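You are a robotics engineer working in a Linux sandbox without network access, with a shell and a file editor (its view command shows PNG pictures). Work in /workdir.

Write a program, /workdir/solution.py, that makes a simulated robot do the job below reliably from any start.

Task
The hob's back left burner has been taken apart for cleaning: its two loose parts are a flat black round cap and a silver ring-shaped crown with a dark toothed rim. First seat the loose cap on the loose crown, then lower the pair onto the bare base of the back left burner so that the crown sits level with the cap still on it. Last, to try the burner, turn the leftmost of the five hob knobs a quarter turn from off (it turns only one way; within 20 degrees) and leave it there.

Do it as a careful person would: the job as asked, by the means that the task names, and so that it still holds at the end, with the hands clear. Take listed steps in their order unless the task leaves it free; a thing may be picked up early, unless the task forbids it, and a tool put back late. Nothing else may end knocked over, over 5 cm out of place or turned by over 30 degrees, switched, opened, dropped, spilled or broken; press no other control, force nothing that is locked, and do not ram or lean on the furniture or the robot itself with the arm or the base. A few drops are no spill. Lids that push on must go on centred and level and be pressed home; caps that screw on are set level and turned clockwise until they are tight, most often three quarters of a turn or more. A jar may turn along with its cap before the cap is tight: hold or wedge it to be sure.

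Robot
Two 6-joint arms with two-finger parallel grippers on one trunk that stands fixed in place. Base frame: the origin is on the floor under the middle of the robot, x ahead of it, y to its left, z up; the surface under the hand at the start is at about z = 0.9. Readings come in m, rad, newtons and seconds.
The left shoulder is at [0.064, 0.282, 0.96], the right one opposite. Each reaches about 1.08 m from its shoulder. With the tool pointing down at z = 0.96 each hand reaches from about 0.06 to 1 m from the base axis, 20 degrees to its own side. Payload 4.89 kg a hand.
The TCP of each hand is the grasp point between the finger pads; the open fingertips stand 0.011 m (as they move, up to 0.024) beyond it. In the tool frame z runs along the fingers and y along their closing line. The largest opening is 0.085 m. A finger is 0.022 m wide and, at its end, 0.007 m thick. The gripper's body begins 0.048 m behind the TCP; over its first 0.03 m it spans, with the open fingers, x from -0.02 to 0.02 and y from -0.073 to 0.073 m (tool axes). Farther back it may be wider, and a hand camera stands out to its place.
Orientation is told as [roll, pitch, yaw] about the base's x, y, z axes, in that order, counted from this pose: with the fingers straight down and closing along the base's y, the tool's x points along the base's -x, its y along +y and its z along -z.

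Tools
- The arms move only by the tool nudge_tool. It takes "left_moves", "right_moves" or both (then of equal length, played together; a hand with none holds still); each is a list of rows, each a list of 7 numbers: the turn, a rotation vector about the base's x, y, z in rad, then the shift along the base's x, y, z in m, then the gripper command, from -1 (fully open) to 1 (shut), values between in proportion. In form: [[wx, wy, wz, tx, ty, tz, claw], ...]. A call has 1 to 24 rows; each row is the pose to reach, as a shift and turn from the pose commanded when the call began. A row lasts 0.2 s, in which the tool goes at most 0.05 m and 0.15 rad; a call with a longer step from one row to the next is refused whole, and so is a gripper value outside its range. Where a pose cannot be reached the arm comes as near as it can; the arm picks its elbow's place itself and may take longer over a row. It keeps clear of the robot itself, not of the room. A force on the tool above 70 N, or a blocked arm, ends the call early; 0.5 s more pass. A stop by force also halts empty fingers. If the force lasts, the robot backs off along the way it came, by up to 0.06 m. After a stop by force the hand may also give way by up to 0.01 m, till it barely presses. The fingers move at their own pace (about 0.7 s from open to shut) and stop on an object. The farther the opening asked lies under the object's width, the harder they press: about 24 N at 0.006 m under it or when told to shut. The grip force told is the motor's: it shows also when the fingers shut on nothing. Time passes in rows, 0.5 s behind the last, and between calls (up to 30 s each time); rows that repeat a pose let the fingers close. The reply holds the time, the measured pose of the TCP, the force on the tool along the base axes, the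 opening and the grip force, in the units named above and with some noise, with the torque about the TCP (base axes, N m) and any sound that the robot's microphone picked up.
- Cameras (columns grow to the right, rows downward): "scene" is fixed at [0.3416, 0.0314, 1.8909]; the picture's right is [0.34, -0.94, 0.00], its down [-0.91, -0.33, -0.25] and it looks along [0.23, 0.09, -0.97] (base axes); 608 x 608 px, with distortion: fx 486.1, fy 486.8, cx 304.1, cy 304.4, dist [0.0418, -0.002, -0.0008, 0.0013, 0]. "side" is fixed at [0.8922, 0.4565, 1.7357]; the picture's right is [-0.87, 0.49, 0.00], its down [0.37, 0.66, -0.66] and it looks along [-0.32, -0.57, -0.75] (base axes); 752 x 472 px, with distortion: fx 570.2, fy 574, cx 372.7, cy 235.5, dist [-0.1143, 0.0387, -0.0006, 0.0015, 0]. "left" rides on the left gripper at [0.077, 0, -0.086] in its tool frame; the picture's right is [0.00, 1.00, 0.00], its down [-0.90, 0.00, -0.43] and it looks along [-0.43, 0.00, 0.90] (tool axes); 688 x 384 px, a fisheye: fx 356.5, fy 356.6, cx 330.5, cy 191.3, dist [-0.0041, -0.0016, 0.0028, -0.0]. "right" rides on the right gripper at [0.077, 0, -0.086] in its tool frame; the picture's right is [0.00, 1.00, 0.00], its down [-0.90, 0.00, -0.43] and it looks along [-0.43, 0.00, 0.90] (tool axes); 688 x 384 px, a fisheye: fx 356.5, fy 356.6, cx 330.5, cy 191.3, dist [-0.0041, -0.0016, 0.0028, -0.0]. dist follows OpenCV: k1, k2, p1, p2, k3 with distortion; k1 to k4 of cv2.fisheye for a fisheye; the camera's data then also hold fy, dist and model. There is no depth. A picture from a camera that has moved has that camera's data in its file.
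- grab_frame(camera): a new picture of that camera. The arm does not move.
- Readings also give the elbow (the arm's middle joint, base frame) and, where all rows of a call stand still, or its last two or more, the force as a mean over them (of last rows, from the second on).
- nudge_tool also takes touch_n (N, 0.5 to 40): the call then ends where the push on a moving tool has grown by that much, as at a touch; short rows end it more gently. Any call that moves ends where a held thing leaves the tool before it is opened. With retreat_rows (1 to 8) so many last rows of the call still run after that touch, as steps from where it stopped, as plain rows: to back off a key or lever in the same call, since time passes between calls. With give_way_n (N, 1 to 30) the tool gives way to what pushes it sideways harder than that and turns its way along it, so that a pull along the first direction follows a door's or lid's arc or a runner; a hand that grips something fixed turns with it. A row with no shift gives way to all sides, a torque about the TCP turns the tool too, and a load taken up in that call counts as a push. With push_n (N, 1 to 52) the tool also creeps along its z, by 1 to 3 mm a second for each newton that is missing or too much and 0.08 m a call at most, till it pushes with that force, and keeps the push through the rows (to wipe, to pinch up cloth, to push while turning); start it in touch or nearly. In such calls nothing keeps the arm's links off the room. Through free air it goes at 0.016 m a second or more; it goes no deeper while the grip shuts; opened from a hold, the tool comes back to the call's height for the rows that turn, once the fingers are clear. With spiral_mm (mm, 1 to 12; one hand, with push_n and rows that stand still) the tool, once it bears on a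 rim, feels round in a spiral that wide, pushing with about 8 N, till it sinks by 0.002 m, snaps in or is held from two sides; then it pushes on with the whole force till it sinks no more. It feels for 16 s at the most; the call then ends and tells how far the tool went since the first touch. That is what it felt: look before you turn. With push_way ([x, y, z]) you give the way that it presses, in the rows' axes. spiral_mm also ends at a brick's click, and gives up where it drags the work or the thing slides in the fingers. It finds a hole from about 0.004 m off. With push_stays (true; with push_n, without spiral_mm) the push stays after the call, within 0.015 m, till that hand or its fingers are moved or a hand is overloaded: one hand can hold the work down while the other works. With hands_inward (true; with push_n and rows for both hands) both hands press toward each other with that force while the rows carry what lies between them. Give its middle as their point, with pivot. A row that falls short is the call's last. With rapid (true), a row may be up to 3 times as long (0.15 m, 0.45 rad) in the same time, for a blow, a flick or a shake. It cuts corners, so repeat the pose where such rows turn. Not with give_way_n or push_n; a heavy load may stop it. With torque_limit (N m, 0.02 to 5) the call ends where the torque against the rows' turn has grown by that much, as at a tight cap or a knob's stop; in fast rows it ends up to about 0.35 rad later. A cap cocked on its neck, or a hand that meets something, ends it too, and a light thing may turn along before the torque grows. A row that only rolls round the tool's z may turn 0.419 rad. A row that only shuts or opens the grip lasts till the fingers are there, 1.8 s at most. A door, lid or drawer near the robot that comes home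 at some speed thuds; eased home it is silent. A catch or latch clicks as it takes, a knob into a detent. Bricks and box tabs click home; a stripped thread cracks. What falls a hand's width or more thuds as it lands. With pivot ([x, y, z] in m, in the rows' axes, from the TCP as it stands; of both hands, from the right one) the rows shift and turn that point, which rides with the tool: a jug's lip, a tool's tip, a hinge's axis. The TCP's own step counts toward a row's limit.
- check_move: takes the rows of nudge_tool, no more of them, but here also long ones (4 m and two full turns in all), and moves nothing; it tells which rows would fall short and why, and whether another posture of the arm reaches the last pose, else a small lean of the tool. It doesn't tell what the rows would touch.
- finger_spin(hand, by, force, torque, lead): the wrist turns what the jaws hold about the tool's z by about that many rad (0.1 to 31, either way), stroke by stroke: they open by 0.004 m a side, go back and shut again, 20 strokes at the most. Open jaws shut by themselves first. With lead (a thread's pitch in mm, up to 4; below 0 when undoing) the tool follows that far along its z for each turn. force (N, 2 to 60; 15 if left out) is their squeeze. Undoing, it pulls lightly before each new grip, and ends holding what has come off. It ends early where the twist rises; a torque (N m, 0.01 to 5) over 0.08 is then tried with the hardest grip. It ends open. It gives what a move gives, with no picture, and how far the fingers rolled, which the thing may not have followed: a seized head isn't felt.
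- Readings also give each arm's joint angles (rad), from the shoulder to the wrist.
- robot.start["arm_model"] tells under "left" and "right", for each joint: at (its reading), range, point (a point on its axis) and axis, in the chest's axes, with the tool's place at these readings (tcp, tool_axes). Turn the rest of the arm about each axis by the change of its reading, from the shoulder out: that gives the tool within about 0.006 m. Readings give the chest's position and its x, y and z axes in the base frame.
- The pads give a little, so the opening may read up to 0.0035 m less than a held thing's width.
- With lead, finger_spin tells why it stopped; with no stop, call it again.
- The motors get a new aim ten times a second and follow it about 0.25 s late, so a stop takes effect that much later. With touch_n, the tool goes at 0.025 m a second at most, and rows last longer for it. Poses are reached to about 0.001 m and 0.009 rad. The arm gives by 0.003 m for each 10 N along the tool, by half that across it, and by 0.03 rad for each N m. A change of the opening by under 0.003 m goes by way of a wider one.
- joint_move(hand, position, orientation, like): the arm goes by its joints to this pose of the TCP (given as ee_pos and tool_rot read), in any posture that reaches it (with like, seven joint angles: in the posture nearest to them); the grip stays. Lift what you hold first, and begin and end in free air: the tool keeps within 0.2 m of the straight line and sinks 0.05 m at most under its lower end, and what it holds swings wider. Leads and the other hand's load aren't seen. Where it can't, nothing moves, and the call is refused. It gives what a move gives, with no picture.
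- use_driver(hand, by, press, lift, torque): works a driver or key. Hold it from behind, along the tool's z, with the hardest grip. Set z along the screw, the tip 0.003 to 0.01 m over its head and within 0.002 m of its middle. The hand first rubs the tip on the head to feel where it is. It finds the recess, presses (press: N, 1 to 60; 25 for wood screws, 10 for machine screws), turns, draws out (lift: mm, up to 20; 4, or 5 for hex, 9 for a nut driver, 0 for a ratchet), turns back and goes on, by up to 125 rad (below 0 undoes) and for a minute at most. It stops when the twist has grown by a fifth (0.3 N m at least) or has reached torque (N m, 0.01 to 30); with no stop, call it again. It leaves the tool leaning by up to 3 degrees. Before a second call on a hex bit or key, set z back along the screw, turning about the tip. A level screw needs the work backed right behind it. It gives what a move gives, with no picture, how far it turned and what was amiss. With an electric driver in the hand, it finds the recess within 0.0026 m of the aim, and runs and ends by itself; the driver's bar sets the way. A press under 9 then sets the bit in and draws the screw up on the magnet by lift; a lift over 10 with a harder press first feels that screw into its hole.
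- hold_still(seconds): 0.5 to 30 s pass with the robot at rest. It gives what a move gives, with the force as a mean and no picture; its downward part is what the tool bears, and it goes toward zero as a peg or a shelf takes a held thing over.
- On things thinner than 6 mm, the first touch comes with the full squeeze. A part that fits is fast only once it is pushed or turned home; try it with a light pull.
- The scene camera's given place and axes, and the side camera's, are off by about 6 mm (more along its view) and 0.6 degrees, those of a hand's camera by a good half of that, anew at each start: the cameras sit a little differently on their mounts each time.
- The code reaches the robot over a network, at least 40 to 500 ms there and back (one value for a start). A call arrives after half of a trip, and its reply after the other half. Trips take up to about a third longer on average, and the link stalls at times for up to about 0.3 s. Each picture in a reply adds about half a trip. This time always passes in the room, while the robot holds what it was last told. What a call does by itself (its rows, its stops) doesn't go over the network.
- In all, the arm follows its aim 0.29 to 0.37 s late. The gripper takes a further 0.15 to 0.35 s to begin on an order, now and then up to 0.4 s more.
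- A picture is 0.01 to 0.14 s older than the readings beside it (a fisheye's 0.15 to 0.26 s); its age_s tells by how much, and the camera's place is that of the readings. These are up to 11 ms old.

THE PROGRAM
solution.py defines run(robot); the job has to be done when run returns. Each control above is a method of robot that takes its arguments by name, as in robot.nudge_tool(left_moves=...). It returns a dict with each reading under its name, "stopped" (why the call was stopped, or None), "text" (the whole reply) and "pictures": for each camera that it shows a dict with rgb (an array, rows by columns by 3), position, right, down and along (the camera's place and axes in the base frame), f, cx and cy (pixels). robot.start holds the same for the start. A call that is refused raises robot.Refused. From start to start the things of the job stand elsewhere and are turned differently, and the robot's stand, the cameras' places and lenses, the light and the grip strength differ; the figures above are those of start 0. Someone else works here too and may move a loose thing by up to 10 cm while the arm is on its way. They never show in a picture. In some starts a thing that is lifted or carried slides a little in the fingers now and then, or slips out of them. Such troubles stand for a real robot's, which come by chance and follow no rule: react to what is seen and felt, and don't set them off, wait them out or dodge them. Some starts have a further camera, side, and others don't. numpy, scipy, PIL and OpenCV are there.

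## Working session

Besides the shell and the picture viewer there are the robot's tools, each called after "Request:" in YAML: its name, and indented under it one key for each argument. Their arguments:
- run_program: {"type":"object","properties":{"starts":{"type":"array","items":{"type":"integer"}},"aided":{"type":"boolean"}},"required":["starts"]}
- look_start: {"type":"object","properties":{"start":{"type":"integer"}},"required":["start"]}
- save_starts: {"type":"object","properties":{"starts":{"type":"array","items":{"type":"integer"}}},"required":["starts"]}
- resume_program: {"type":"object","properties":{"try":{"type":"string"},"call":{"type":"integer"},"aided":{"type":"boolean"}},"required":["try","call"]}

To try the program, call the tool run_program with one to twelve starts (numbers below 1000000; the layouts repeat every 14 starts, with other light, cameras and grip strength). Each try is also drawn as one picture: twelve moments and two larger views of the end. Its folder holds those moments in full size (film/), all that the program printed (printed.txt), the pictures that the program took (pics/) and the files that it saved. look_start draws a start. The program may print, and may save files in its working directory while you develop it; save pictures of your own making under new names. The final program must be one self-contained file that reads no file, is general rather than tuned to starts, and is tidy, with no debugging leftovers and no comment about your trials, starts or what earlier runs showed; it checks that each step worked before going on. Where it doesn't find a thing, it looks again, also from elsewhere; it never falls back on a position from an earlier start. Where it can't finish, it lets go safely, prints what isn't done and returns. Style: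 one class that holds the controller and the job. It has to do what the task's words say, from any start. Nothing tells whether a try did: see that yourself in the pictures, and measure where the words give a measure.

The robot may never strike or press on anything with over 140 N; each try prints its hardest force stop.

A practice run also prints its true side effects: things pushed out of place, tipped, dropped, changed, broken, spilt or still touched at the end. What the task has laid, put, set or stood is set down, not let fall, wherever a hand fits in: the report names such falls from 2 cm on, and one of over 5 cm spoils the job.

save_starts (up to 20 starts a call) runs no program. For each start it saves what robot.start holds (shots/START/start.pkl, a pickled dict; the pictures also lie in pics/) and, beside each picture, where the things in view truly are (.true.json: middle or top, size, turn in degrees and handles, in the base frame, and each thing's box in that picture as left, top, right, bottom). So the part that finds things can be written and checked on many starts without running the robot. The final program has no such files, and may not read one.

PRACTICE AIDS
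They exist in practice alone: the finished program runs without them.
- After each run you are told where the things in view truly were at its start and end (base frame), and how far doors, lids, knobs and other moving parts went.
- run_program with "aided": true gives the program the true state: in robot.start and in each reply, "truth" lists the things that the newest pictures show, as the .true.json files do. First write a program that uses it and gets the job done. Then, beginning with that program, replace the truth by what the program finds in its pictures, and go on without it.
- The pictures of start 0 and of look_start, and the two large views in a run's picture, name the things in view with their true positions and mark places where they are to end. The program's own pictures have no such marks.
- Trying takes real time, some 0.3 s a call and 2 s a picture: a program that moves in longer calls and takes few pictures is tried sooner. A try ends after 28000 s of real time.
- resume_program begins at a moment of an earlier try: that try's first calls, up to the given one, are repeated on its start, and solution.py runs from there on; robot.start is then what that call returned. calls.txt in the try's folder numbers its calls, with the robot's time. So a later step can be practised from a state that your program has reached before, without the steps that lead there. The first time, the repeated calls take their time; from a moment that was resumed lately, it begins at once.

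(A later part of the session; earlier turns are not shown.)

Request:
run_program:
  starts: [0,5,9,10,11,13]
  aided: true

```text
start 0: the program ran to its end; ended at 56 s after 44 calls; force stops 0; side effects: none; picture: runs/005_start0/film.png
truly, at the start (base frame, m): medium burner cap middle [0.469, -0.058, 0.904], turned 27.0 degrees; back left burner crown top [0.45, 0.1, 0.916], turned -90.0 degrees; medium burner crown middle [0.45, 0.1, 0.908], turned -90.0 degrees; back left burner knob middle [0.569, -0.053, 0.916], turned to 0.0 degrees (shut 0.0, open 150.0); striped tea towel middle [0.666, 0.28, 0.911]; middle burner knob middle [0.569, -0.185, 0.916], turned to 0.0 degrees (shut 0.0, open 150.0); front left burner knob middle [0.569, -0.119, 0.916], turned to 0.0 degrees (shut 0.0, open 150.0); front right burner knob middle [0.569, -0.251, 0.916], turned to 0.0 degrees (shut 0.0, open 150.0); back right burner knob middle [0.569, -0.317, 0.916], turned to 0.0 degrees (shut 0.0, open 150.0); kitchen timer dial middle [0.865, 0.305, 0.948], turned to 0.0 degrees (shut 0.0, open 355.0); kitchen timer middle [0.865, 0.305, 0.917], turned -75.0 degrees; small burner cap middle [0.698, 0.018, 0.935], turned -90.0 degrees; bamboo chopping board middle [0.675, 0.585, 0.916], turned -88.0 degrees; small burner crown middle [0.698, 0.019, 0.926], turned -90.0 degrees; egg cup middle [0.87, 0.395, 0.931], turned -90.0 degrees; pepper grinder head middle [0.944, 0.183, 1.014], turned to 0.0 degrees (shut 0.0, open 360.0)
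truly, at the end (base frame, m): medium burner cap middle [0.469, -0.058, 0.904], turned 27.0 degrees; back left burner crown top [0.45, 0.1, 0.916], turned -90.0 degrees; medium burner crown middle [0.45, 0.1, 0.908], turned -90.0 degrees; back left burner knob middle [0.569, -0.053, 0.916], turned to 0.0 degrees (shut 0.0, open 150.0); front left burner knob middle [0.569, -0.119, 0.916], turned to 0.0 degrees (shut 0.0, open 150.0); middle burner knob middle [0.569, -0.185, 0.916], turned to 0.0 degrees (shut 0.0, open 150.0); front right burner knob middle [0.569, -0.251, 0.916], turned to 0.0 degrees (shut 0.0, open 150.0); small burner cap middle [0.698, 0.018, 0.935], turned -90.0 degrees; small burner crown middle [0.698, 0.019, 0.926], turned -90.0 degrees; back right burner knob middle [0.569, -0.317, 0.916], turned to 0.0 degrees (shut 0.0, open 150.0); egg middle [0.805, -0.148, 0.975], turned 42.0 degrees; small saucepan middle [0.739, -0.194, 0.996], turned -175.0 degrees; wok burner cap middle [0.804, -0.186, 0.932], turned -90.0 degrees; wok burner crown middle [0.804, -0.185, 0.924], turned -90.0 degrees; centre pan support middle [0.807, -0.185, 0.927], turned -90.0 degrees; egg middle [0.824, -0.214, 0.975], turned 148.0 degrees
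truly, parts that move: back left burner knob turns from 0 (shut) to 150 (open) degrees: 0 at the start, 0 to 0 on the way, 0 at the end; middle burner knob turns from 0 (shut) to 150 (open) degrees: 0 at the start, 0 to 0 on the way, 0 at the end; front left burner knob turns from 0 (shut) to 150 (open) degrees: 0 at the start, 0 to 0 on the way, 0 at the end; front right burner knob turns from 0 (shut) to 150 (open) degrees: 0 at the start, 0 to 0 on the way, 0 at the end; back right burner knob turns from 0 (shut) to 150 (open) degrees: 0 at the start, 0 to 0 on the way, 0 at the end; kitchen timer dial turns from 0 (shut) to 355 (open) degrees: 0 at the start, 0 to 0 on the way, 0 at the end; pepper grinder head turns from 0 (shut) to 360 (open) degrees: 0 at the start, 0 to 0 on the way, 0 at the end; salt grinder head turns from 0 (shut) to 360 (open) degrees: -0 at the start, -0 to -0 on the way, -0 at the end
18] [0.0, 0.0, 0.0] F [1.4, -0.4, -0.1] T [-0.01, -0.02, 0.02] op 0.0852 0.1 stop None
 t 9.8 [0.702, 0.0506, 1.1176] [0.0, -0.197, -0.004] F [0.4, -0.1, -0.7] T [0.0, -0.03, 0.02] op 0.0852 0.1 stop None
 t 11.9 [0.8764, 0.0255, 1.0048] [0.0, -0.501, -0.002] F [-0.8, -0.5, -0.3] T [-0.01, -0.02, -0.04] op 0.0852 0.2 stop None
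 t 13.6 [0.9003, 0.0271, 0.9793] [0.0, -0.504, -0.398] F [-0.2, 0.1, -0.4] T [-0.01, 0.02, 0.0] op 0.0852 0.0 stop None
 t 15.4 [0.8814, 0.0255, 0.973] [0.0, -0.651, 0.0] F [-0.6, -0.3, 0.6] T [0.02, -0.03, 0.0] op 0.0852 0.2 stop None
 t 17.2 [0.6997, 0.0507, 1.05] [-0.002, -0.206, -0.002] F [0.7, 0.2, 0.1] T [0.03, 0.01, -0.03] op 0.0852 0.0 stop None
 t 18.9 [0.6005, -0.0544, 0.9963] [0.004, -0.004, -0.002] F [-0.7, -0.3, 0.0] T [-0.01, -0.04, -0.03] op 0.0852 0.1 stop None
 t 22.3 [0.5689, -0.1036, 0.9966] [0.003, 0.0, -1.568] F [0.9, -1.6, -0.4] T [-0.01, 0.0, 0.0] op 0.0852 0.1 stop None
 t 25.7 [0.519, -0.0544, 0.9957] [-0.003, 0.0, -3.14] F [0.9, 0.0, 0.4] T [0.0, -0.02, -0.03] op 0.0852 0.0 stop None
 t 28.9 [0.4999, 0.0499, 1.0499] [-0.002, -0.002, -1.571] F [-0.9, 0.4, -0.3] T [0.02, -0.01, 0.0] op 0.0852 0.0 stop None
 t 30.2 [0.4494, 0.0993, 1.0467] [-0.002, -0.002, -1.571] F [0.1, 0.5, -0.4] T [0.0, 0.01, 0.01] op 0.0852 0.1 stop None
 t 31.8 [0.4495, 0.0994, 0.966] [-0.002, -0.002, -1.571] F [0.1, 0.1, -0.8] T [0.02, 0.04, 0.04] op 0.0852 0.1 stop None
 t 35.2 [0.4499, 0.0996, 0.9683] [0.0, -0.002, 0.0] F [-0.4, 1.0, 1.2] T [0.0, 0.0, 0.03] op 0.0852 0.0 stop None
 t 38.0 [0.4499, 0.0996, 0.9684] [0.0, -0.003, 1.198] F [0.8, -0.1, -0.3] T [-0.03, 0.02, -0.01] op 0.0852 0.1 stop None
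 t 41.0 [0.4212, 0.1009, 0.9616] [-0.002, -0.502, -0.002] F [-0.3, 1.1, 0.3] T [0.02, 0.02, 0.0] op 0.0852 0.0 stop None
 t 43.2 [0.4671, 0.1008, 0.9659] [-0.002, 0.302, -0.002] F [0.6, -0.2, 0.4] T [-0.03, 0.02, -0.03] op 0.0852 0.0 stop None
 t 45.2 [0.4672, -0.0566, 1.0434] [0.002, 0.003, 0.0] F [0.6, -0.2, 0.4] T [-0.04, -0.03, -0.01] op 0.0852 0.1 stop None
 t 46.8 [0.4681, -0.0568, 0.9638] [0.002, 0.003, 0.0] F [-0.7, 0.4, 0.3] T [0.04, 0.03, 0.02] op 0.0852 0.1 stop None
 t 50.2 [0.4691, -0.0582, 0.9647] [-0.002, -0.002, -1.569] F [0.4, -0.5, 0.2] T [-0.01, -0.01, -0.02] op 0.0852 0.1 stop None
 t 53.6 [0.44, -0.0583, 0.9569] [-0.002, -0.503, 0.006] F [-0.4, -0.2, -1.1] T [0.0, -0.01, 0.02] op 0.0852 0.0 stop None
 t 55.4 [0.469, -0.0584, 0.9396] [-0.002, 0.002, 0.002] F [0.2, 0.4, 0.6] T [-0.03, -0.01, 0.06] op 0.0852 0.2 stop None

start 5: the program ran to its end; ended at 58 s after 44 calls; force stops 0; side effects: none; picture: runs/005_start5/film.png
truly, at the start (base frame, m): medium burner cap middle [0.521, -0.069, 0.904], turned -7.0 degrees; back left burner crown top [0.5, 0.15, 0.916], turned -90.0 degrees; medium burner crown middle [0.5, 0.15, 0.908], turned -90.0 degrees; back left burner knob middle [0.619, -0.003, 0.916], turned to 0.0 degrees (shut 0.0, open 150.0); middle burner knob middle [0.619, -0.135, 0.916], turned to 0.0 degrees (shut 0.0, open 150.0); front left burner knob middle [0.619, -0.069, 0.916], turned to 0.0 degrees (shut 0.0, open 150.0); front right burner knob middle [0.619, -0.201, 0.916], turned to 0.0 degrees (shut 0.0, open 150.0); back right burner knob middle [0.619, -0.267, 0.916], turned to 0.0 degrees (shut 0.0, open 150.0); small burner cap middle [0.748, 0.068, 0.935], turned -90.0 degrees; small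 burner crown middle [0.748, 0.069, 0.926], turned -90.0 degrees; small saucepan middle [0.789, -0.144, 0.996], turned -175.0 degrees; egg middle [0.855, -0.098, 0.975], turned 42.0 degrees
truly, at the end (base frame, m): medium burner cap middle [0.521, -0.069, 0.904], turned -7.0 degrees; back left burner crown top [0.444, 0.182, 0.916], turned -91.0 degrees; medium burner crown middle [0.444, 0.182, 0.908], turned -91.0 degrees; back left burner knob middle [0.619, -0.003, 0.916], turned to 0.0 degrees (shut 0.0, open 150.0); front left burner knob middle [0.619, -0.069, 0.916], turned to 0.0 degrees (shut 0.0, open 150.0); middle burner knob middle [0.619, -0.135, 0.916], turned to 0.0 degrees (shut 0.0, open 150.0); front right burner knob middle [0.619, -0.201, 0.916], turned to 0.0 degrees (shut 0.0, open 150.0); back right burner knob middle [0.619, -0.267, 0.916], turned to 0.0 degrees (shut 0.0, open 150.0); top wide unit pan drawer middle [0.636, -0.235, 0.775], slid to 0.0 (shut 0.0, open 0.66); small burner cap middle [0.748, 0.068, 0.935], turned -90.0 degrees; small burner crown middle [0.748, 0.069, 0.926], turned -90.0 degrees; small saucepan middle [0.789, -0.144, 0.996], turned -175.0 degrees; egg middle [0.855, -0.098, 0.975], turned 42.0 degrees; wok burner cap middle [0.854, -0.136, 0.932], turned -90.0 degrees; wok burner crown middle [0.854, -0.135, 0.924], turned -90.0 degrees; centre pan support middle [0.857, -0.135, 0.927], turned -90.0 degrees
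truly, parts that move: back left burner knob turns from 0 (shut) to 150 (open) degrees: 0 at the start, 0 to 0 on the way, 0 at the end; middle burner knob turns from 0 (shut) to 150 (open) degrees: 0 at the start, 0 to 0 on the way, 0 at the end; front left burner knob turns from 0 (shut) to 150 (open) degrees: 0 at the start, 0 to 0 on the way, 0 at the end; front right burner knob turns from 0 (shut) to 150 (open) degrees: 0 at the start, 0 to 0 on the way, 0 at the end; back right burner knob turns from 0 (shut) to 150 (open) degrees: 0 at the start, 0 to 0 on the way, 0 at the end; pepper grinder head turns from 0 (shut) to 360 (open) degrees: 0 at the start, 0 to 0 on the way, 0 at the end; salt grinder head turns from 0 (shut) to 360 (open) degrees: -0 at the start, -0 to -0 on the way, -0 at the end; top wide unit pan drawer slides from 0 (shut) to 660 (open) mm: 0 at the start, 0 to 0 on the way, 0 at the end
, 0.0, 0.0] F [-0.2, 0.4, 0.2] T [0.01, 0.02, -0.01] op 0.0852 0.1 stop None
 t 10.0 [0.6987, 0.0519, 1.119] [0.0, -0.2, -0.002] F [-0.1, -0.4, 0.0] T [-0.01, -0.01, -0.04] op 0.0852 0.1 stop None
 t 12.4 [0.9249, 0.0759, 1.0046] [0.0, -0.498, -0.002] F [0.1, 0.1, -0.2] T [0.01, -0.01, 0.03] op 0.0852 0.0 stop None
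 t 14.1 [0.949, 0.0771, 0.9791] [0.004, -0.504, -0.4] F [0.1, -0.2, -0.6] T [0.01, -0.01, 0.01] op 0.0852 0.1 stop None
 t 16.0 [0.9313, 0.0754, 0.9729] [-0.004, -0.651, -0.004] F [0.3, 0.1, -0.3] T [0.02, -0.01, 0.02] op 0.0852 0.0 stop None
 t 18.2 [0.7004, 0.0484, 1.05] [0.0, -0.204, -0.002] F [-0.4, -0.3, -0.1] T [0.01, -0.02, 0.0] op 0.0852 0.1 stop None
 t 19.8 [0.6466, 0.0002, 0.9926] [-0.002, -0.002, -0.003] F [-0.1, -0.3, 0.0] T [-0.02, 0.01, 0.02] op 0.0852 0.1 stop None
 t 23.2 [0.6193, -0.0525, 0.9964] [-0.002, 0.0, -1.571] F [-0.8, 0.5, 1.0] T [0.0, -0.01, -0.02] op 0.0852 0.1 stop None
 t 26.7 [0.5689, -0.0026, 0.9954] [0.003, -0.002, -3.14] F [-0.6, 0.2, 0.5] T [0.0, 0.0, 0.03] op 0.0852 0.0 stop None
 t 30.0 [0.5004, 0.0502, 1.0498] [-0.002, -0.003, -1.571] F [0.4, 0.7, -0.3] T [-0.04, -0.01, -0.01] op 0.0852 0.0 stop None
 t 31.6 [0.4999, 0.1516, 1.0492] [-0.002, -0.003, -1.573] F [0.0, 0.5, 0.0] T [-0.01, 0.01, -0.03] op 0.0852 0.0 stop None
 t 33.2 [0.5, 0.15, 0.9682] [-0.002, -0.003, -1.573] F [-0.3, 0.3, 0.8] T [0.0, -0.01, 0.0] op 0.0852 0.1 stop None
 t 36.7 [0.444, 0.1816, 0.968] [0.0, 0.002, 0.002] F [-0.2, 0.6, 0.4] T [-0.01, 0.01, 0.02] op 0.0852 0.0 stop None
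 t 39.6 [0.4447, 0.1823, 0.9683] [0.002, 0.002, 1.199] F [1.1, -0.3, -0.2] T [-0.03, 0.0, 0.0] op 0.0852 0.0 stop None
 t 42.7 [0.4152, 0.1824, 0.9609] [-0.004, -0.499, 0.002] F [-1.3, 0.3, -0.2] T [-0.01, -0.02, 0.02] op 0.0852 0.1 stop None
 t 45.0 [0.4617, 0.1822, 0.9649] [0.0, 0.297, 0.0] F [-0.1, -0.3, -0.4] T [0.0, -0.01, 0.0] op 0.0852 0.0 stop None
 t 47.4 [0.5225, -0.0704, 1.043] [-0.002, 0.0, -0.002] F [-0.7, 0.2, 0.5] T [0.01, -0.02, 0.04] op 0.0852 0.0 stop None
 t 49.1 [0.5215, -0.0675, 0.9635] [-0.004, 0.0, -0.002] F [-0.9, -0.3, -0.4] T [-0.01, 0.01, -0.02] op 0.0852 0.0 stop None
 t 52.5 [0.5213, -0.0686, 0.9639] [-0.005, -0.002, -1.567] F [-0.1, 0.5, -0.2] T [0.01, 0.03, 0.02] op 0.0852 0.0 stop None
 t 56.0 [0.4924, -0.0695, 0.9566] [-0.005, -0.499, 0.002] F [-0.3, 0.8, -0.6] T [-0.01, -0.01, -0.04] op 0.0852 0.1 stop None
 t 57.9 [0.5212, -0.0688, 0.9387] [0.0, -0.004, -0.004] F [-0.1, 0.1, -0.2] T [-0.01, -0.02, -0.01] op 0.0852 0.0 stop None

start 9: the program ran to its end; ended at 37 s after 44 calls; force stops 0; side effects: pressed on worktop with the arm or base; picture: runs/005_start9/film.png
truly, at the start (base frame, m): medium burner cap middle [0.34, -0.012, 0.904], turned -2.0 degrees; back left burner crown top [0.4, 0.1, 0.916], turned -90.0 degrees; medium burner crown middle [0.4, 0.1, 0.908], turned -90.0 degrees; back left burner knob middle [0.519, -0.053, 0.916], turned to 0.0 degrees (shut 0.0, open 150.0); middle burner knob middle [0.519, -0.185, 0.916], turned to 0.0 degrees (shut 0.0, open 150.0); front right burner knob middle [0.519, -0.251, 0.916], turned to 0.0 degrees (shut 0.0, open 150.0); small burner cap middle [0.649, 0.018, 0.935], turned -90.0 degrees; striped tea towel middle [0.616, 0.28, 0.911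]; front left burner knob middle [0.519, -0.119, 0.916], turned to 0.0 degrees (shut 0.0, open 150.0); back right burner knob middle [0.519, -0.317, 0.916], turned to 0.0 degrees (shut 0.0, open 150.0); small burner crown middle [0.649, 0.018, 0.926], turned -90.0 degrees; small saucepan middle [0.688, -0.195, 0.996], turned -176.0 degrees
truly, at the end (base frame, m): medium burner cap middle [0.34, -0.012, 0.904], turned -2.0 degrees; back left burner crown top [0.4, 0.1, 0.916], turned -90.0 degrees; medium burner crown middle [0.4, 0.1, 0.908], turned -90.0 degrees; back left burner knob middle [0.519, -0.053, 0.916], turned to 0.0 degrees (shut 0.0, open 150.0); small burner cap middle [0.649, 0.018, 0.935], turned -90.0 degrees; small burner crown middle [0.649, 0.018, 0.926], turned -90.0 degrees; egg middle [0.755, -0.148, 0.975], turned 42.0 degrees; pepper grinder middle [0.894, 0.182, 0.949], turned -105.0 degrees; pepper grinder head middle [0.894, 0.182, 1.014], turned to 0.0 degrees (shut 0.0, open 360.0); wok burner cap middle [0.753, -0.186, 0.932], turned -90.0 degrees; centre pan support middle [0.757, -0.185, 0.927], turned -90.0 degrees; wok burner crown middle [0.753, -0.186, 0.924], turned -90.0 degrees; small saucepan middle [0.688, -0.195, 0.996], turned -176.0 degrees; salt grinder middle [0.963, 0.184, 0.949], turned -70.0 degrees; salt grinder head middle [0.963, 0.184, 1.014], turned to -0.0 degrees (shut 0.0, open 360.0); egg middle [0.774, -0.215, 0.975], turned 148.0 degrees
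truly, parts that move: back left burner knob turns from 0 (shut) to 150 (open) degrees: 0 at the start, 0 to 0 on the way, 0 at the end; middle burner knob turns from 0 (shut) to 150 (open) degrees: 0 at the start, 0 to 0 on the way, 0 at the end; front right burner knob turns from 0 (shut) to 150 (open) degrees: 0 at the start, 0 to 0 on the way, 0 at the end; front left burner knob turns from 0 (shut) to 150 (open) degrees: 0 at the start, 0 to 0 on the way, 0 at the end; back right burner knob turns from 0 (shut) to 150 (open) degrees: 0 at the start, 0 to 0 on the way, 0 at the end; pepper grinder head turns from 0 (shut) to 360 (open) degrees: 0 at the start, 0 to 0 on the way, 0 at the end; salt grinder head turns from 0 (shut) to 360 (open) degrees: -0 at the start, -0 to -0 on the way, -0 at the end
per arm on something outside); the commanded pose is now the measured one
 t 25.4 [0.8191, 0.0241, 0.9714] [0.024, -0.628, -0.054] F [-0.1, 0.1, 0.3] T [0.02, 0.04, -0.01] op 0.085 0.1 stop stopped in row 2 (right hand): the arm was blocked (upper arm on something outside); the commanded pose is now the measured one
 t 26.6 [0.8151, 0.0242, 0.9709] [0.024, -0.625, -0.052] F [0.2, 0.1, 1.1] T [-0.02, 0.0, 0.0] op 0.085 0.1 stop stopped in row 2 (right hand): the arm was blocked (upper arm on something outside); the commanded pose is now the measured one
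 t 27.8 [0.8134, 0.0255, 0.9692] [0.021, -0.62, -0.045] F [0.4, 0.0, 0.3] T [0.01, 0.06, 0.04] op 0.085 0.0 stop stopped in row 2 (right hand): the arm was blocked (upper arm on something outside); the commanded pose is now the measured one
 t 29.1 [0.8065, 0.0266, 0.9699] [0.019, -0.623, -0.044] F [0.4, 0.4, 1.2] T [0.0, 0.04, 0.01] op 0.085 0.0 stop stopped in row 2 (right hand): the arm was blocked (upper arm on something outside); the commanded pose is now the measured one
 t 30.3 [0.8047, 0.0266, 0.9697] [0.021, -0.612, -0.044] F [-0.1, -0.8, 0.2] T [-0.02, 0.03, -0.02] op 0.085 0.3 stop stopped in row 2 (right hand): the arm was blocked (upper arm on something outside); the commanded pose is now the measured one
 t 31.5 [0.8022, 0.0261, 0.9689] [0.019, -0.609, -0.043] F [0.5, 0.4, 1.4] T [0.03, 0.09, 0.01] op 0.085 0.1 stop stopped in row 2 (right hand): the arm was blocked (upper arm on something outside); the commanded pose is now the measured one
 t 32.7 [0.8008, 0.0263, 0.9679] [0.021, -0.607, -0.044] F [-0.2, -0.1, 0.1] T [0.0, 0.03, 0.02] op 0.085 0.0 stop stopped in row 2 (right hand): the arm was blocked (upper arm on something outside); the commanded pose is now the measured one
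 t 33.9 [0.799, 0.0267, 0.9672] [0.024, -0.606, -0.052] F [-0.5, 0.2, -0.2] T [0.0, 0.0, 0.02] op 0.085 0.1 stop stopped in row 2 (right hand): the arm was blocked (upper arm on something outside); the commanded pose is now the measured one
 t 35.1 [0.7971, 0.0277, 0.9664] [0.024, -0.605, -0.051] F [0.2, -0.7, 0.9] T [-0.04, 0.02, -0.02] op 0.085 0.0 stop stopped in row 2 (right hand): the arm was blocked (upper arm on something outside); the commanded pose is now the measured one
 t 36.3 [0.7955, 0.0276, 0.9668] [0.022, -0.602, -0.05] F [0.1, -0.2, 0.0] T [0.02, 0.01, 0.01] op 0.085 0.0 stop stopped in row 2 (right hand): the arm was blocked (upper arm on something outside); the commanded pose is now the measured one

start 10: the program ran to its end; ended at 64 s after 44 calls; force stops 0; side effects: none; picture: runs/005_start10/film.png
truly, at the start (base frame, m): medium burner cap middle [0.4, -0.179, 0.904], turned 29.0 degrees; back left burner crown top [0.45, 0.05, 0.916], turned -90.0 degrees; medium burner crown middle [0.45, 0.05, 0.908], turned -90.0 degrees; back left burner knob middle [0.569, -0.103, 0.916], turned to 0.0 degrees (shut 0.0, open 150.0); front left burner knob middle [0.569, -0.169, 0.916], turned to 0.0 degrees (shut 0.0, open 150.0); middle burner knob middle [0.569, -0.235, 0.916], turned to 0.0 degrees (shut 0.0, open 150.0); front right burner knob middle [0.569, -0.301, 0.916], turned to 0.0 degrees (shut 0.0, open 150.0); back right burner knob middle [0.569, -0.367, 0.916], turned to 0.0 degrees (shut 0.0, open 150.0); small burner cap middle [0.698, -0.032, 0.935], turned -90.0 degrees
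truly, at the end (base frame, m): medium burner cap middle [0.4, -0.179, 0.904], turned 29.0 degrees; back left burner crown top [0.45, 0.05, 0.916], turned -90.0 degrees; medium burner crown middle [0.45, 0.05, 0.908], turned -90.0 degrees; back left burner knob middle [0.569, -0.103, 0.916], turned to 0.0 degrees (shut 0.0, open 150.0); front left burner knob middle [0.569, -0.169, 0.916], turned to 0.0 degrees (shut 0.0, open 150.0); middle burner knob middle [0.569, -0.235, 0.916], turned to 0.0 degrees (shut 0.0, open 150.0); front right burner knob middle [0.569, -0.301, 0.916], turned to 0.0 degrees (shut 0.0, open 150.0); back right burner knob middle [0.569, -0.367, 0.916], turned to 0.0 degrees (shut 0.0, open 150.0); small burner cap middle [0.698, -0.032, 0.935], turned -90.0 degrees; small burner crown middle [0.698, -0.032, 0.926], turned -90.0 degrees; small saucepan middle [0.738, -0.245, 0.996], turned -176.0 degrees; wok burner cap middle [0.803, -0.236, 0.932], turned -90.0 degrees; wok burner crown middle [0.803, -0.236, 0.924], turned -90.0 degrees; egg middle [0.805, -0.198, 0.975], turned 42.0 degrees; centre pan support middle [0.807, -0.235, 0.927], turned -90.0 degrees; egg middle [0.824, -0.265, 0.975], turned 148.0 degrees
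truly, parts that move: back left burner knob turns from 0 (shut) to 150 (open) degrees: 0 at the start, 0 to 0 on the way, 0 at the end; front left burner knob turns from 0 (shut) to 150 (open) degrees: 0 at the start, 0 to 0 on the way, 0 at the end; middle burner knob turns from 0 (shut) to 150 (open) degrees: 0 at the start, 0 to 0 on the way, 0 at the end; front right burner knob turns from 0 (shut) to 150 (open) degrees: 0 at the start, 0 to 0 on the way, 0 at the end; back right burner knob turns from 0 (shut) to 150 (open) degrees: 0 at the start, 0 to 0 on the way, 0 at the end; pepper grinder head turns from 0 (shut) to 360 (open) degrees: 0 at the start, 0 to 0 on the way, 0 at the end; kitchen timer dial turns from 0 (shut) to 355 (open) degrees: 0 at the start, 0 to 0 on the way, 0 at the end; salt grinder head turns from 0 (shut) to 360 (open) degrees: -0 at the start, -0 to -0 on the way, -0 at the end
05] [0.0, 0.0, 0.0] F [0.7, 0.2, 0.1] T [-0.01, 0.02, -0.03] op 0.0854 0.0 stop None
 t 9.9 [0.6996, 0.0491, 1.1197] [-0.003, -0.197, -0.002] F [0.2, -0.6, 0.3] T [0.01, -0.02, 0.0] op 0.0854 0.1 stop None
 t 12.5 [0.8759, -0.0246, 1.0044] [0.003, -0.497, -0.003] F [-0.3, 0.5, 0.2] T [-0.01, -0.01, 0.01] op 0.0854 0.1 stop None
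 t 14.5 [0.9004, -0.0235, 0.9777] [0.005, -0.499, -0.398] F [0.1, 0.1, -0.5] T [0.0, 0.01, 0.0] op 0.0854 0.0 stop None
 t 16.7 [0.8817, -0.0244, 0.9736] [0.0, -0.649, 0.002] F [-0.8, -0.6, 0.9] T [0.02, 0.01, 0.01] op 0.0854 0.0 stop None
 t 19.1 [0.6998, 0.0526, 1.0506] [-0.001, -0.204, 0.003] F [0.2, 0.2, -1.2] T [-0.02, -0.02, 0.0] op 0.0854 0.0 stop None
 t 21.2 [0.599, -0.1006, 0.996] [0.0, 0.0, 0.003] F [0.3, -0.7, 0.0] T [-0.01, 0.0, 0.05] op 0.0854 0.1 stop None
 t 25.0 [0.5689, -0.1527, 0.9958] [0.0, 0.002, -1.569] F [-0.7, 0.6, 0.0] T [0.02, -0.04, 0.01] op 0.0854 0.0 stop None
 t 28.8 [0.5188, -0.1022, 0.9952] [0.002, -0.002, -3.138] F [0.4, -0.1, 0.1] T [-0.03, 0.03, 0.01] op 0.0854 0.0 stop None
 t 32.4 [0.5001, 0.0501, 1.0494] [0.003, 0.002, -1.569] F [-1.0, 0.4, 0.6] T [-0.04, 0.02, 0.01] op 0.0854 0.1 stop None
 t 33.9 [0.4497, 0.0501, 1.0471] [0.003, 0.002, -1.571] F [-1.0, 0.6, 0.9] T [-0.03, 0.03, -0.04] op 0.0854 0.1 stop None
 t 36.0 [0.449, 0.0493, 0.9681] [0.003, 0.002, -1.571] F [-0.1, 0.2, 0.0] T [0.01, -0.01, -0.06] op 0.0854 0.0 stop None
 t 39.7 [0.4504, 0.0502, 0.9676] [0.002, -0.002, 0.002] F [0.2, 0.6, 0.7] T [-0.01, 0.05, 0.0] op 0.0854 0.1 stop None
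 t 43.0 [0.4503, 0.0502, 0.968] [0.003, -0.002, 1.2] F [-1.0, 0.7, -0.5] T [0.01, 0.03, -0.04] op 0.0854 0.1 stop None
 t 46.5 [0.4216, 0.0494, 0.961] [0.002, -0.501, -0.002] F [0.3, 0.6, -0.3] T [0.03, -0.02, -0.06] op 0.0854 0.1 stop None
 t 49.0 [0.4678, 0.05, 0.9662] [0.0, 0.297, 0.0] F [-0.4, -0.5, 0.7] T [0.0, 0.03, -0.01] op 0.0854 0.0 stop None
 t 51.9 [0.3993, -0.1779, 1.0446] [0.0, -0.003, -0.002] F [-0.7, 0.2, 1.2] T [-0.02, 0.01, -0.01] op 0.0854 0.1 stop None
 t 53.9 [0.3987, -0.1786, 0.965] [0.0, -0.003, -0.002] F [0.5, 0.5, -0.3] T [0.03, 0.01, 0.02] op 0.0854 0.1 stop None
 t 57.7 [0.4, -0.1791, 0.9641] [-0.002, -0.004, -1.569] F [-0.1, 0.9, -1.2] T [-0.01, 0.02, -0.01] op 0.0854 0.0 stop None
 t 61.5 [0.3717, -0.1787, 0.957] [-0.002, -0.503, 0.004] F [-0.1, -0.7, -0.4] T [-0.05, 0.03, -0.01] op 0.0854 0.1 stop None
 t 63.8 [0.4006, -0.1785, 0.9394] [-0.004, -0.002, 0.0] F [0.0, -0.1, -0.4] T [-0.04, -0.01, -0.02] op 0.0854 0.0 stop None

start 11: the program ran to its end; ended at 71 s after 44 calls; force stops 0; side effects: none; picture: runs/005_start11/film.png
truly, at the start (base frame, m): medium burner cap middle [0.421, -0.121, 0.904], turned 103.0 degrees; back left burner crown top [0.5, 0.1, 0.916], turned -90.0 degrees; medium burner crown middle [0.5, 0.1, 0.908], turned -90.0 degrees; back left burner knob middle [0.619, -0.053, 0.916], turned to 0.0 degrees (shut 0.0, open 150.0); front right burner knob middle [0.619, -0.251, 0.916], turned to 0.0 degrees (shut 0.0, open 150.0); middle burner knob middle [0.619, -0.185, 0.916], turned to 0.0 degrees (shut 0.0, open 150.0); striped tea towel middle [0.716, 0.28, 0.911]; back right burner knob middle [0.619, -0.317, 0.916], turned to 0.0 degrees (shut 0.0, open 150.0); front left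 burner knob middle [0.619, -0.119, 0.916], turned to 0.0 degrees (shut 0.0, open 150.0); small burner cap middle [0.748, 0.018, 0.935], turned -90.0 degrees; small burner crown middle [0.748, 0.019, 0.926], turned -90.0 degrees; small saucepan middle [0.789, -0.194, 0.996], turned -175.0 degrees
truly, at the end (base frame, m): medium burner cap middle [0.421, -0.121, 0.904], turned 103.0 degrees; back left burner crown top [0.5, 0.1, 0.916], turned -90.0 degrees; medium burner crown middle [0.5, 0.1, 0.908], turned -90.0 degrees; back left burner knob middle [0.619, -0.053, 0.916], turned to 0.0 degrees (shut 0.0, open 150.0); front left burner knob middle [0.619, -0.119, 0.916], turned to 0.0 degrees (shut 0.0, open 150.0); middle burner knob middle [0.619, -0.185, 0.916], turned to 0.0 degrees (shut 0.0, open 150.0); front right burner knob middle [0.619, -0.251, 0.916], turned to 0.0 degrees (shut 0.0, open 150.0); back right burner knob middle [0.619, -0.317, 0.916], turned to 0.0 degrees (shut 0.0, open 150.0); top wide unit pan drawer middle [0.636, -0.285, 0.775], slid to 0.0 (shut 0.0, open 0.66); small burner cap middle [0.748, 0.018, 0.935], turned -90.0 degrees; small burner crown middle [0.748, 0.019, 0.926], turned -90.0 degrees; small saucepan middle [0.789, -0.194, 0.996], turned -175.0 degrees; wok burner cap middle [0.854, -0.186, 0.932], turned -90.0 degrees; egg middle [0.855, -0.148, 0.975], turned 42.0 degrees; wok burner crown middle [0.854, -0.185, 0.924], turned -90.0 degrees; centre pan support middle [0.857, -0.185, 0.927], turned -90.0 degrees
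truly, parts that move: back left burner knob turns from 0 (shut) to 150 (open) degrees: 0 at the start, 0 to 0 on the way, 0 at the end; front right burner knob turns from 0 (shut) to 150 (open) degrees: 0 at the start, 0 to 0 on the way, 0 at the end; middle burner knob turns from 0 (shut) to 150 (open) degrees: 0 at the start, 0 to 0 on the way, 0 at the end; back right burner knob turns from 0 (shut) to 150 (open) degrees: 0 at the start, 0 to 0 on the way, 0 at the end; front left burner knob turns from 0 (shut) to 150 (open) degrees: 0 at the start, 0 to 0 on the way, 0 at the end; pepper grinder head turns from 0 (shut) to 360 (open) degrees: 0 at the start, 0 to 0 on the way, 0 at the end; salt grinder head turns from 0 (shut) to 360 (open) degrees: -0 at the start, -0 to -0 on the way, -0 at the end; top wide unit pan drawer slides from 0 (shut) to 660 (open) mm: 0 at the start, 0 to 0 on the way, 0 at the end
02] [0.0, 0.002, 0.0] F [-0.1, 0.2, -0.5] T [0.03, 0.01, 0.0] op 0.0852 0.2 stop None
 t 11.5 [0.6993, 0.0495, 1.1216] [-0.001, -0.196, 0.0] F [-0.1, 0.3, 1.0] T [-0.02, 0.0, 0.0] op 0.0852 0.0 stop None
 t 14.6 [0.9242, 0.0276, 1.0062] [0.0, -0.501, -0.002] F [-0.1, 0.0, 0.9] T [0.0, -0.01, 0.0] op 0.0852 0.0 stop None
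 t 16.9 [0.9501, 0.027, 0.9785] [-0.001, -0.501, -0.398] F [0.5, 0.6, 0.0] T [0.04, -0.01, -0.01] op 0.0852 0.2 stop None
 t 19.4 [0.9314, 0.0248, 0.9732] [-0.002, -0.654, 0.0] F [0.3, 0.0, 0.1] T [0.02, -0.03, -0.01] op 0.0852 0.1 stop None
 t 22.4 [0.6987, 0.0511, 1.0512] [-0.002, -0.204, 0.002] F [0.2, 1.0, 0.4] T [0.0, -0.02, -0.02] op 0.0852 0.1 stop None
 t 24.4 [0.6492, -0.0527, 0.9955] [0.0, -0.005, 0.002] F [0.1, 1.1, -0.8] T [-0.02, 0.04, 0.01] op 0.0852 0.1 stop None
 t 28.5 [0.6196, -0.1034, 0.9969] [-0.002, 0.002, -1.569] F [0.6, -0.3, -0.2] T [-0.02, 0.01, 0.04] op 0.0852 0.1 stop None
 t 32.6 [0.5694, -0.0541, 0.9954] [0.003, 0.0, -3.14] F [-0.9, -0.4, 0.0] T [0.0, -0.01, -0.02] op 0.0852 0.0 stop None
 t 36.5 [0.4997, 0.0507, 1.0515] [-0.002, -0.004, -1.565] F [0.4, 0.0, -0.2] T [0.01, -0.01, -0.01] op 0.0852 0.1 stop None
 t 38.0 [0.4995, 0.1014, 1.0491] [-0.003, -0.004, -1.567] F [-0.5, -0.3, -0.6] T [0.01, 0.04, -0.01] op 0.0852 0.0 stop None
 t 40.3 [0.5005, 0.0999, 0.9686] [0.0, -0.002, -1.567] F [-0.1, 0.1, 0.1] T [-0.02, 0.02, -0.04] op 0.0852 0.0 stop None
 t 44.4 [0.5001, 0.0999, 0.9687] [0.002, -0.002, 0.0] F [-0.3, 0.1, -0.2] T [-0.01, -0.03, 0.01] op 0.0852 0.1 stop None
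 t 47.9 [0.4999, 0.0998, 0.9677] [0.003, -0.002, 1.199] F [0.2, 0.3, -0.5] T [-0.02, -0.02, -0.01] op 0.0852 0.0 stop None
 t 51.6 [0.4711, 0.0999, 0.9605] [0.004, -0.503, 0.0] F [0.0, 0.1, 0.0] T [0.0, 0.01, -0.01] op 0.0852 0.1 stop None
 t 54.5 [0.5166, 0.0992, 0.9666] [0.003, 0.302, 0.0] F [-0.2, 0.0, 0.1] T [-0.04, -0.02, -0.02] op 0.0852 0.0 stop None
 t 57.5 [0.4222, -0.1205, 1.0433] [-0.003, 0.0, 0.0] F [0.7, -0.3, -0.9] T [-0.01, -0.01, -0.01] op 0.0852 0.1 stop None
 t 60.0 [0.4218, -0.1205, 0.9651] [-0.003, 0.0, 0.0] F [-0.1, 0.3, -0.2] T [0.02, -0.01, 0.02] op 0.0852 0.1 stop None
 t 64.1 [0.4205, -0.1212, 0.9648] [-0.001, 0.0, -1.567] F [-0.4, -0.1, -0.8] T [0.0, -0.03, 0.01] op 0.0852 0.1 stop None
 t 68.2 [0.3928, -0.1212, 0.9565] [-0.002, -0.497, 0.002] F [0.3, -0.7, -0.3] T [0.01, 0.0, 0.0] op 0.0852 0.1 stop None
 t 70.7 [0.4216, -0.1217, 0.9398] [0.002, 0.0, 0.0] F [0.4, -0.8, -0.1] T [0.01, 0.02, 0.04] op 0.0852 0.1 stop None

start 13: the program ran to its end; ended at 70 s after 44 calls; force stops 0; side effects: none; picture: runs/005_start13/film.png
truly, at the start (base frame, m): medium burner cap middle [0.344, -0.131, 0.904], turned -136.0 degrees; back left burner crown top [0.45, 0.05, 0.916], turned -90.0 degrees; medium burner crown middle [0.45, 0.05, 0.908], turned -90.0 degrees; back left burner knob middle [0.569, -0.103, 0.916], turned to 0.0 degrees (shut 0.0, open 150.0); middle burner knob middle [0.569, -0.235, 0.916], turned to 0.0 degrees (shut 0.0, open 150.0); front right burner knob middle [0.569, -0.301, 0.916], turned to 0.0 degrees (shut 0.0, open 150.0); front left burner knob middle [0.569, -0.169, 0.916], turned to 0.0 degrees (shut 0.0, open 150.0); back right burner knob middle [0.569, -0.367, 0.916], turned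 to 0.0 degrees (shut 0.0, open 150.0); small saucepan middle [0.738, -0.245, 0.996], turned -176.0 degrees; egg middle [0.805, -0.198, 0.975], turned 42.0 degrees; egg middle [0.824, -0.265, 0.975], turned 148.0 degrees; small burner cap middle [0.698, -0.032, 0.935], turned -90.0 degrees; small burner crown middle [0.698, -0.032, 0.926], turned -90.0 degrees; wok burner cap middle [0.803, -0.236, 0.932], turned -90.0 degrees; wok burner crown middle [0.803, -0.236, 0.924], turned -90.0 degrees; centre pan support middle [0.807, -0.235, 0.927], turned -90.0 degrees
truly, at the end (base frame, m): medium burner cap middle [0.344, -0.131, 0.904], turned -136.0 degrees; back left burner crown top [0.45, 0.05, 0.916], turned -90.0 degrees; medium burner crown middle [0.45, 0.05, 0.908], turned -90.0 degrees; back left burner knob middle [0.569, -0.103, 0.916], turned to 0.0 degrees (shut 0.0, open 150.0); front left burner knob middle [0.569, -0.169, 0.916], turned to 0.0 degrees (shut 0.0, open 150.0); middle burner knob middle [0.569, -0.235, 0.916], turned to 0.0 degrees (shut 0.0, open 150.0); front right burner knob middle [0.569, -0.301, 0.916], turned to 0.0 degrees (shut 0.0, open 150.0); back right burner knob middle [0.569, -0.367, 0.916], turned to 0.0 degrees (shut 0.0, open 150.0); small burner cap middle [0.698, -0.032, 0.935], turned -90.0 degrees; small burner crown middle [0.698, -0.032, 0.926], turned -90.0 degrees
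truly, parts that move: back left burner knob turns from 0 (shut) to 150 (open) degrees: 0 at the start, 0 to 0 on the way, 0 at the end; middle burner knob turns from 0 (shut) to 150 (open) degrees: 0 at the start, 0 to 0 on the way, 0 at the end; front right burner knob turns from 0 (shut) to 150 (open) degrees: 0 at the start, 0 to 0 on the way, 0 at the end; front left burner knob turns from 0 (shut) to 150 (open) degrees: 0 at the start, 0 to 0 on the way, 0 at the end; back right burner knob turns from 0 (shut) to 150 (open) degrees: 0 at the start, 0 to 0 on the way, 0 at the end; pepper grinder head turns from 0 (shut) to 360 (open) degrees: 0 at the start, 0 to 0 on the way, 0 at the end; kitchen timer dial turns from 0 (shut) to 355 (open) degrees: 0 at the start, 0 to 0 on the way, 0 at the end; salt grinder head turns from 0 (shut) to 360 (open) degrees: -0 at the start, -0 to -0 on the way, -0 at the end
0] F [-0.7, -0.6, -0.6] T [-0.02, -0.02, 0.01] op 0.0852 0.0 stop None
 t 10.6 [0.6998, 0.0498, 1.1192] [0.004, -0.197, -0.004] F [-1.2, -0.5, 0.4] T [-0.02, 0.0, 0.02] op 0.0852 0.0 stop None
 t 13.5 [0.8751, -0.0248, 1.0052] [0.004, -0.499, -0.002] F [0.2, -0.6, 0.6] T [0.01, 0.02, 0.02] op 0.0852 0.0 stop None
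 t 15.8 [0.9003, -0.0228, 0.9786] [-0.005, -0.501, -0.402] F [-1.0, -0.4, 0.1] T [0.01, -0.02, -0.03] op 0.0852 0.0 stop None
 t 18.3 [0.8817, -0.0238, 0.9732] [-0.002, -0.649, -0.003] F [-0.2, -0.1, -0.3] T [-0.01, 0.01, 0.02] op 0.0852 0.3 stop None
 t 21.2 [0.7003, 0.0508, 1.0515] [-0.004, -0.206, 0.0] F [-0.1, -0.1, 0.0] T [-0.03, -0.01, 0.01] op 0.0852 0.1 stop None
 t 23.4 [0.5991, -0.1032, 0.9966] [0.002, 0.002, 0.0] F [0.3, 0.5, 0.0] T [-0.02, 0.03, -0.02] op 0.0852 0.0 stop None
 t 27.4 [0.5696, -0.1528, 0.9959] [0.002, 0.002, -1.572] F [0.3, -0.2, 0.7] T [0.02, -0.01, 0.0] op 0.0852 0.0 stop None
 t 31.5 [0.5197, -0.1032, 0.9968] [0.003, 0.0, -3.138] F [0.9, -0.4, 0.2] T [-0.01, -0.03, 0.0] op 0.0852 0.0 stop None
 t 35.4 [0.5002, 0.0506, 1.0506] [-0.002, -0.005, -1.573] F [0.2, 0.4, 0.4] T [0.0, -0.01, -0.04] op 0.0852 0.1 stop None
 t 37.0 [0.4508, 0.0505, 1.0484] [-0.002, -0.004, -1.574] F [0.0, 0.1, 0.5] T [-0.01, -0.01, 0.02] op 0.0852 0.0 stop None
 t 39.2 [0.4501, 0.05, 0.9681] [-0.002, -0.004, -1.574] F [0.9, 0.3, 0.3] T [0.01, -0.01, 0.0] op 0.0852 0.0 stop None
 t 43.3 [0.4501, 0.0498, 0.9683] [0.0, -0.004, -0.003] F [-0.2, -0.1, 0.8] T [0.01, -0.01, -0.04] op 0.0852 0.1 stop None
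 t 46.8 [0.4502, 0.0498, 0.9682] [0.0, 0.002, 1.201] F [0.1, 0.4, 0.2] T [0.02, 0.02, 0.02] op 0.0852 0.1 stop None
 t 50.6 [0.4212, 0.0501, 0.9606] [0.0, -0.499, 0.0] F [0.2, 0.3, -0.5] T [-0.03, -0.01, -0.01] op 0.0852 0.1 stop None
 t 53.6 [0.4675, 0.0507, 0.9659] [-0.005, 0.298, -0.004] F [-0.6, -0.2, 0.6] T [0.01, 0.04, 0.02] op 0.0852 0.0 stop None
 t 56.5 [0.3445, -0.1315, 1.0437] [-0.002, -0.002, -0.002] F [0.1, 0.0, 0.1] T [-0.02, 0.0, 0.0] op 0.0852 0.0 stop None
 t 58.8 [0.3441, -0.1304, 0.9638] [-0.002, -0.002, -0.002] F [0.5, 0.4, -1.0] T [-0.01, 0.0, -0.01] op 0.0852 0.0 stop None
 t 62.9 [0.3442, -0.1311, 0.9642] [-0.004, -0.002, -1.574] F [0.9, -0.8, 1.1] T [0.03, 0.01, 0.02] op 0.0852 0.0 stop None
 t 67.1 [0.3155, -0.1312, 0.9571] [0.0, -0.501, -0.002] F [-0.8, 0.3, 0.9] T [-0.02, -0.02, 0.03] op 0.0852 0.1 stop None
 t 69.6 [0.344, -0.1311, 0.9397] [-0.004, 0.003, -0.001] F [0.1, 0.9, 0.7] T [0.0, 0.0, 0.01] op 0.0852 0.1 stop None
```

```bash
cd /workdir/runs/005_start9; head -8 printed.txt | cut -c1-260; python3 -c "
import pickle
for n in ['overA','overB','overC','base0','base1','base2']:
    d=pickle.load(open(n+'.pkl','rb'))['read']; print(n,d['right_ee_pos'],d['right_joint angles'],d['right_elbow'],d['left_joint angles'],d['left_elbow'])
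d=pickle.load(open('../../shots/9/start.pkl','rb')); print(d['right_joint angles'],d['right_elbow'])
"
```

```text
 t 2.3 [0.3396, -0.4511, 1.2543] [0.009, -0.005, 0.002] F [-0.2, -0.4, -1.3] T [-0.02, -0.05, 0.02] op 0.0853 0.0 stop stopped in row 7 (right hand): the arm was blocked (upper arm on something outside); the commanded pose is now the measured one
 t 5.2 [0.3802, -0.0, 1.1976] [-0.002, -0.002, 0.0] F [-0.5, 0.3, -1.7] T [0.03, -0.02, 0.02] op 0.085 0.0 stop None
 t 7.7 [0.5165, -0.0953, 1.1804] [0.004, 0.002, 0.0] F [-0.3, -0.1, -0.3] T [0.04, -0.01, -0.03] op 0.085 0.1 stop stopped in row 6 (right hand): the arm was blocked (upper arm on something outside); the commanded pose is now the measured one
 t 10.4 [0.7017, 0.0498, 1.1214] [0.004, -0.201, -0.004] F [0.3, 0.4, -0.6] T [-0.02, -0.01, -0.01] op 0.085 0.0 stop None
 t 12.7 [0.8257, 0.0237, 1.0057] [0.002, -0.497, -0.003] F [0.5, 0.4, 0.2] T [-0.04, 0.01, 0.02] op 0.085 0.1 stop None
 t 15.4 [0.8497, 0.025, 0.9783] [-0.003, -0.499, -0.396] F [0.3, 0.2, 0.3] T [0.01, -0.01, -0.02] op 0.085 0.1 stop None
 t 17.4 [0.8308, 0.0247, 0.9728] [-0.005, -0.655, 0.004] F [-0.7, -0.5, 0.1] T [0.0, -0.01, 0.01] op 0.085 0.0 stop None
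 t 18.6 [0.829, 0.0243, 0.9747] [-0.004, -0.644, 0.002] F [0.1, -0.1, 0.7] T [0.0, 0.02, 0.02] op 0.085 0.1 stop stopped in row 2 (right hand): the arm was blocked (upper arm on something outside); the commanded pose is now the measured one
overA [0.3394, -0.4512, 1.2544] [-0.618, -0.511, 0.0, 1.646, 1.134, 1.56, -0.62] [-0.1062, -0.2927, 1.3307] [0.663, 0.056, 0.0, 1.374, 1.431, 1.571, 0.663] [0.0756, 0.3982, 1.383]
overB [0.3394, -0.4513, 1.2545] [-0.62, -0.51, 0.0, 1.646, 1.134, 1.56, -0.62] [-0.1062, -0.2927, 1.3307] [0.651, 0.478, 0.0, 0.874, 1.347, 1.573, 0.651] [0.2099, 0.2979, 1.3373]
overC [0.3393, -0.4512, 1.2545] [-0.62, -0.511, 0.0, 1.646, 1.134, 1.56, -0.62] [-0.1062, -0.2927, 1.3307] [0.367, 0.485, 0.0, 1.079, 1.749, 1.644, 0.356] [0.2416, 0.3425, 1.3335]
base0 [0.3393, -0.4512, 1.2545] [-0.62, -0.511, 0.0, 1.646, 1.134, 1.56, -0.62] [-0.1062, -0.2927, 1.3307] [0.37, 0.731, 0.0, 1.107, 2.306, 1.745, 0.326] [0.3214, 0.3109, 1.2786]
base1 [0.3393, -0.4512, 1.2545] [-0.62, -0.511, 0.0, 1.646, 1.134, 1.56, -0.62] [-0.1062, -0.2927, 1.3307] [0.298, 0.773, 0.0, 1.114, 2.382, 1.522, -0.086] [0.3399, 0.3261, 1.2639]
base2 [0.3393, -0.4512, 1.2545] [-0.62, -0.511, 0.0, 1.646, 1.134, 1.56, -0.62] [-0.1062, -0.2927, 1.3307] [0.382, 0.75, 0.0, 1.255, 2.623, 1.796, 0.311] [0.3276, 0.3067, 1.2706]
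[0.18, -0.171, 0.0, 1.36, 1.189, 1.571, 0.182] [-0.0116, -0.428, 1.3751]
```

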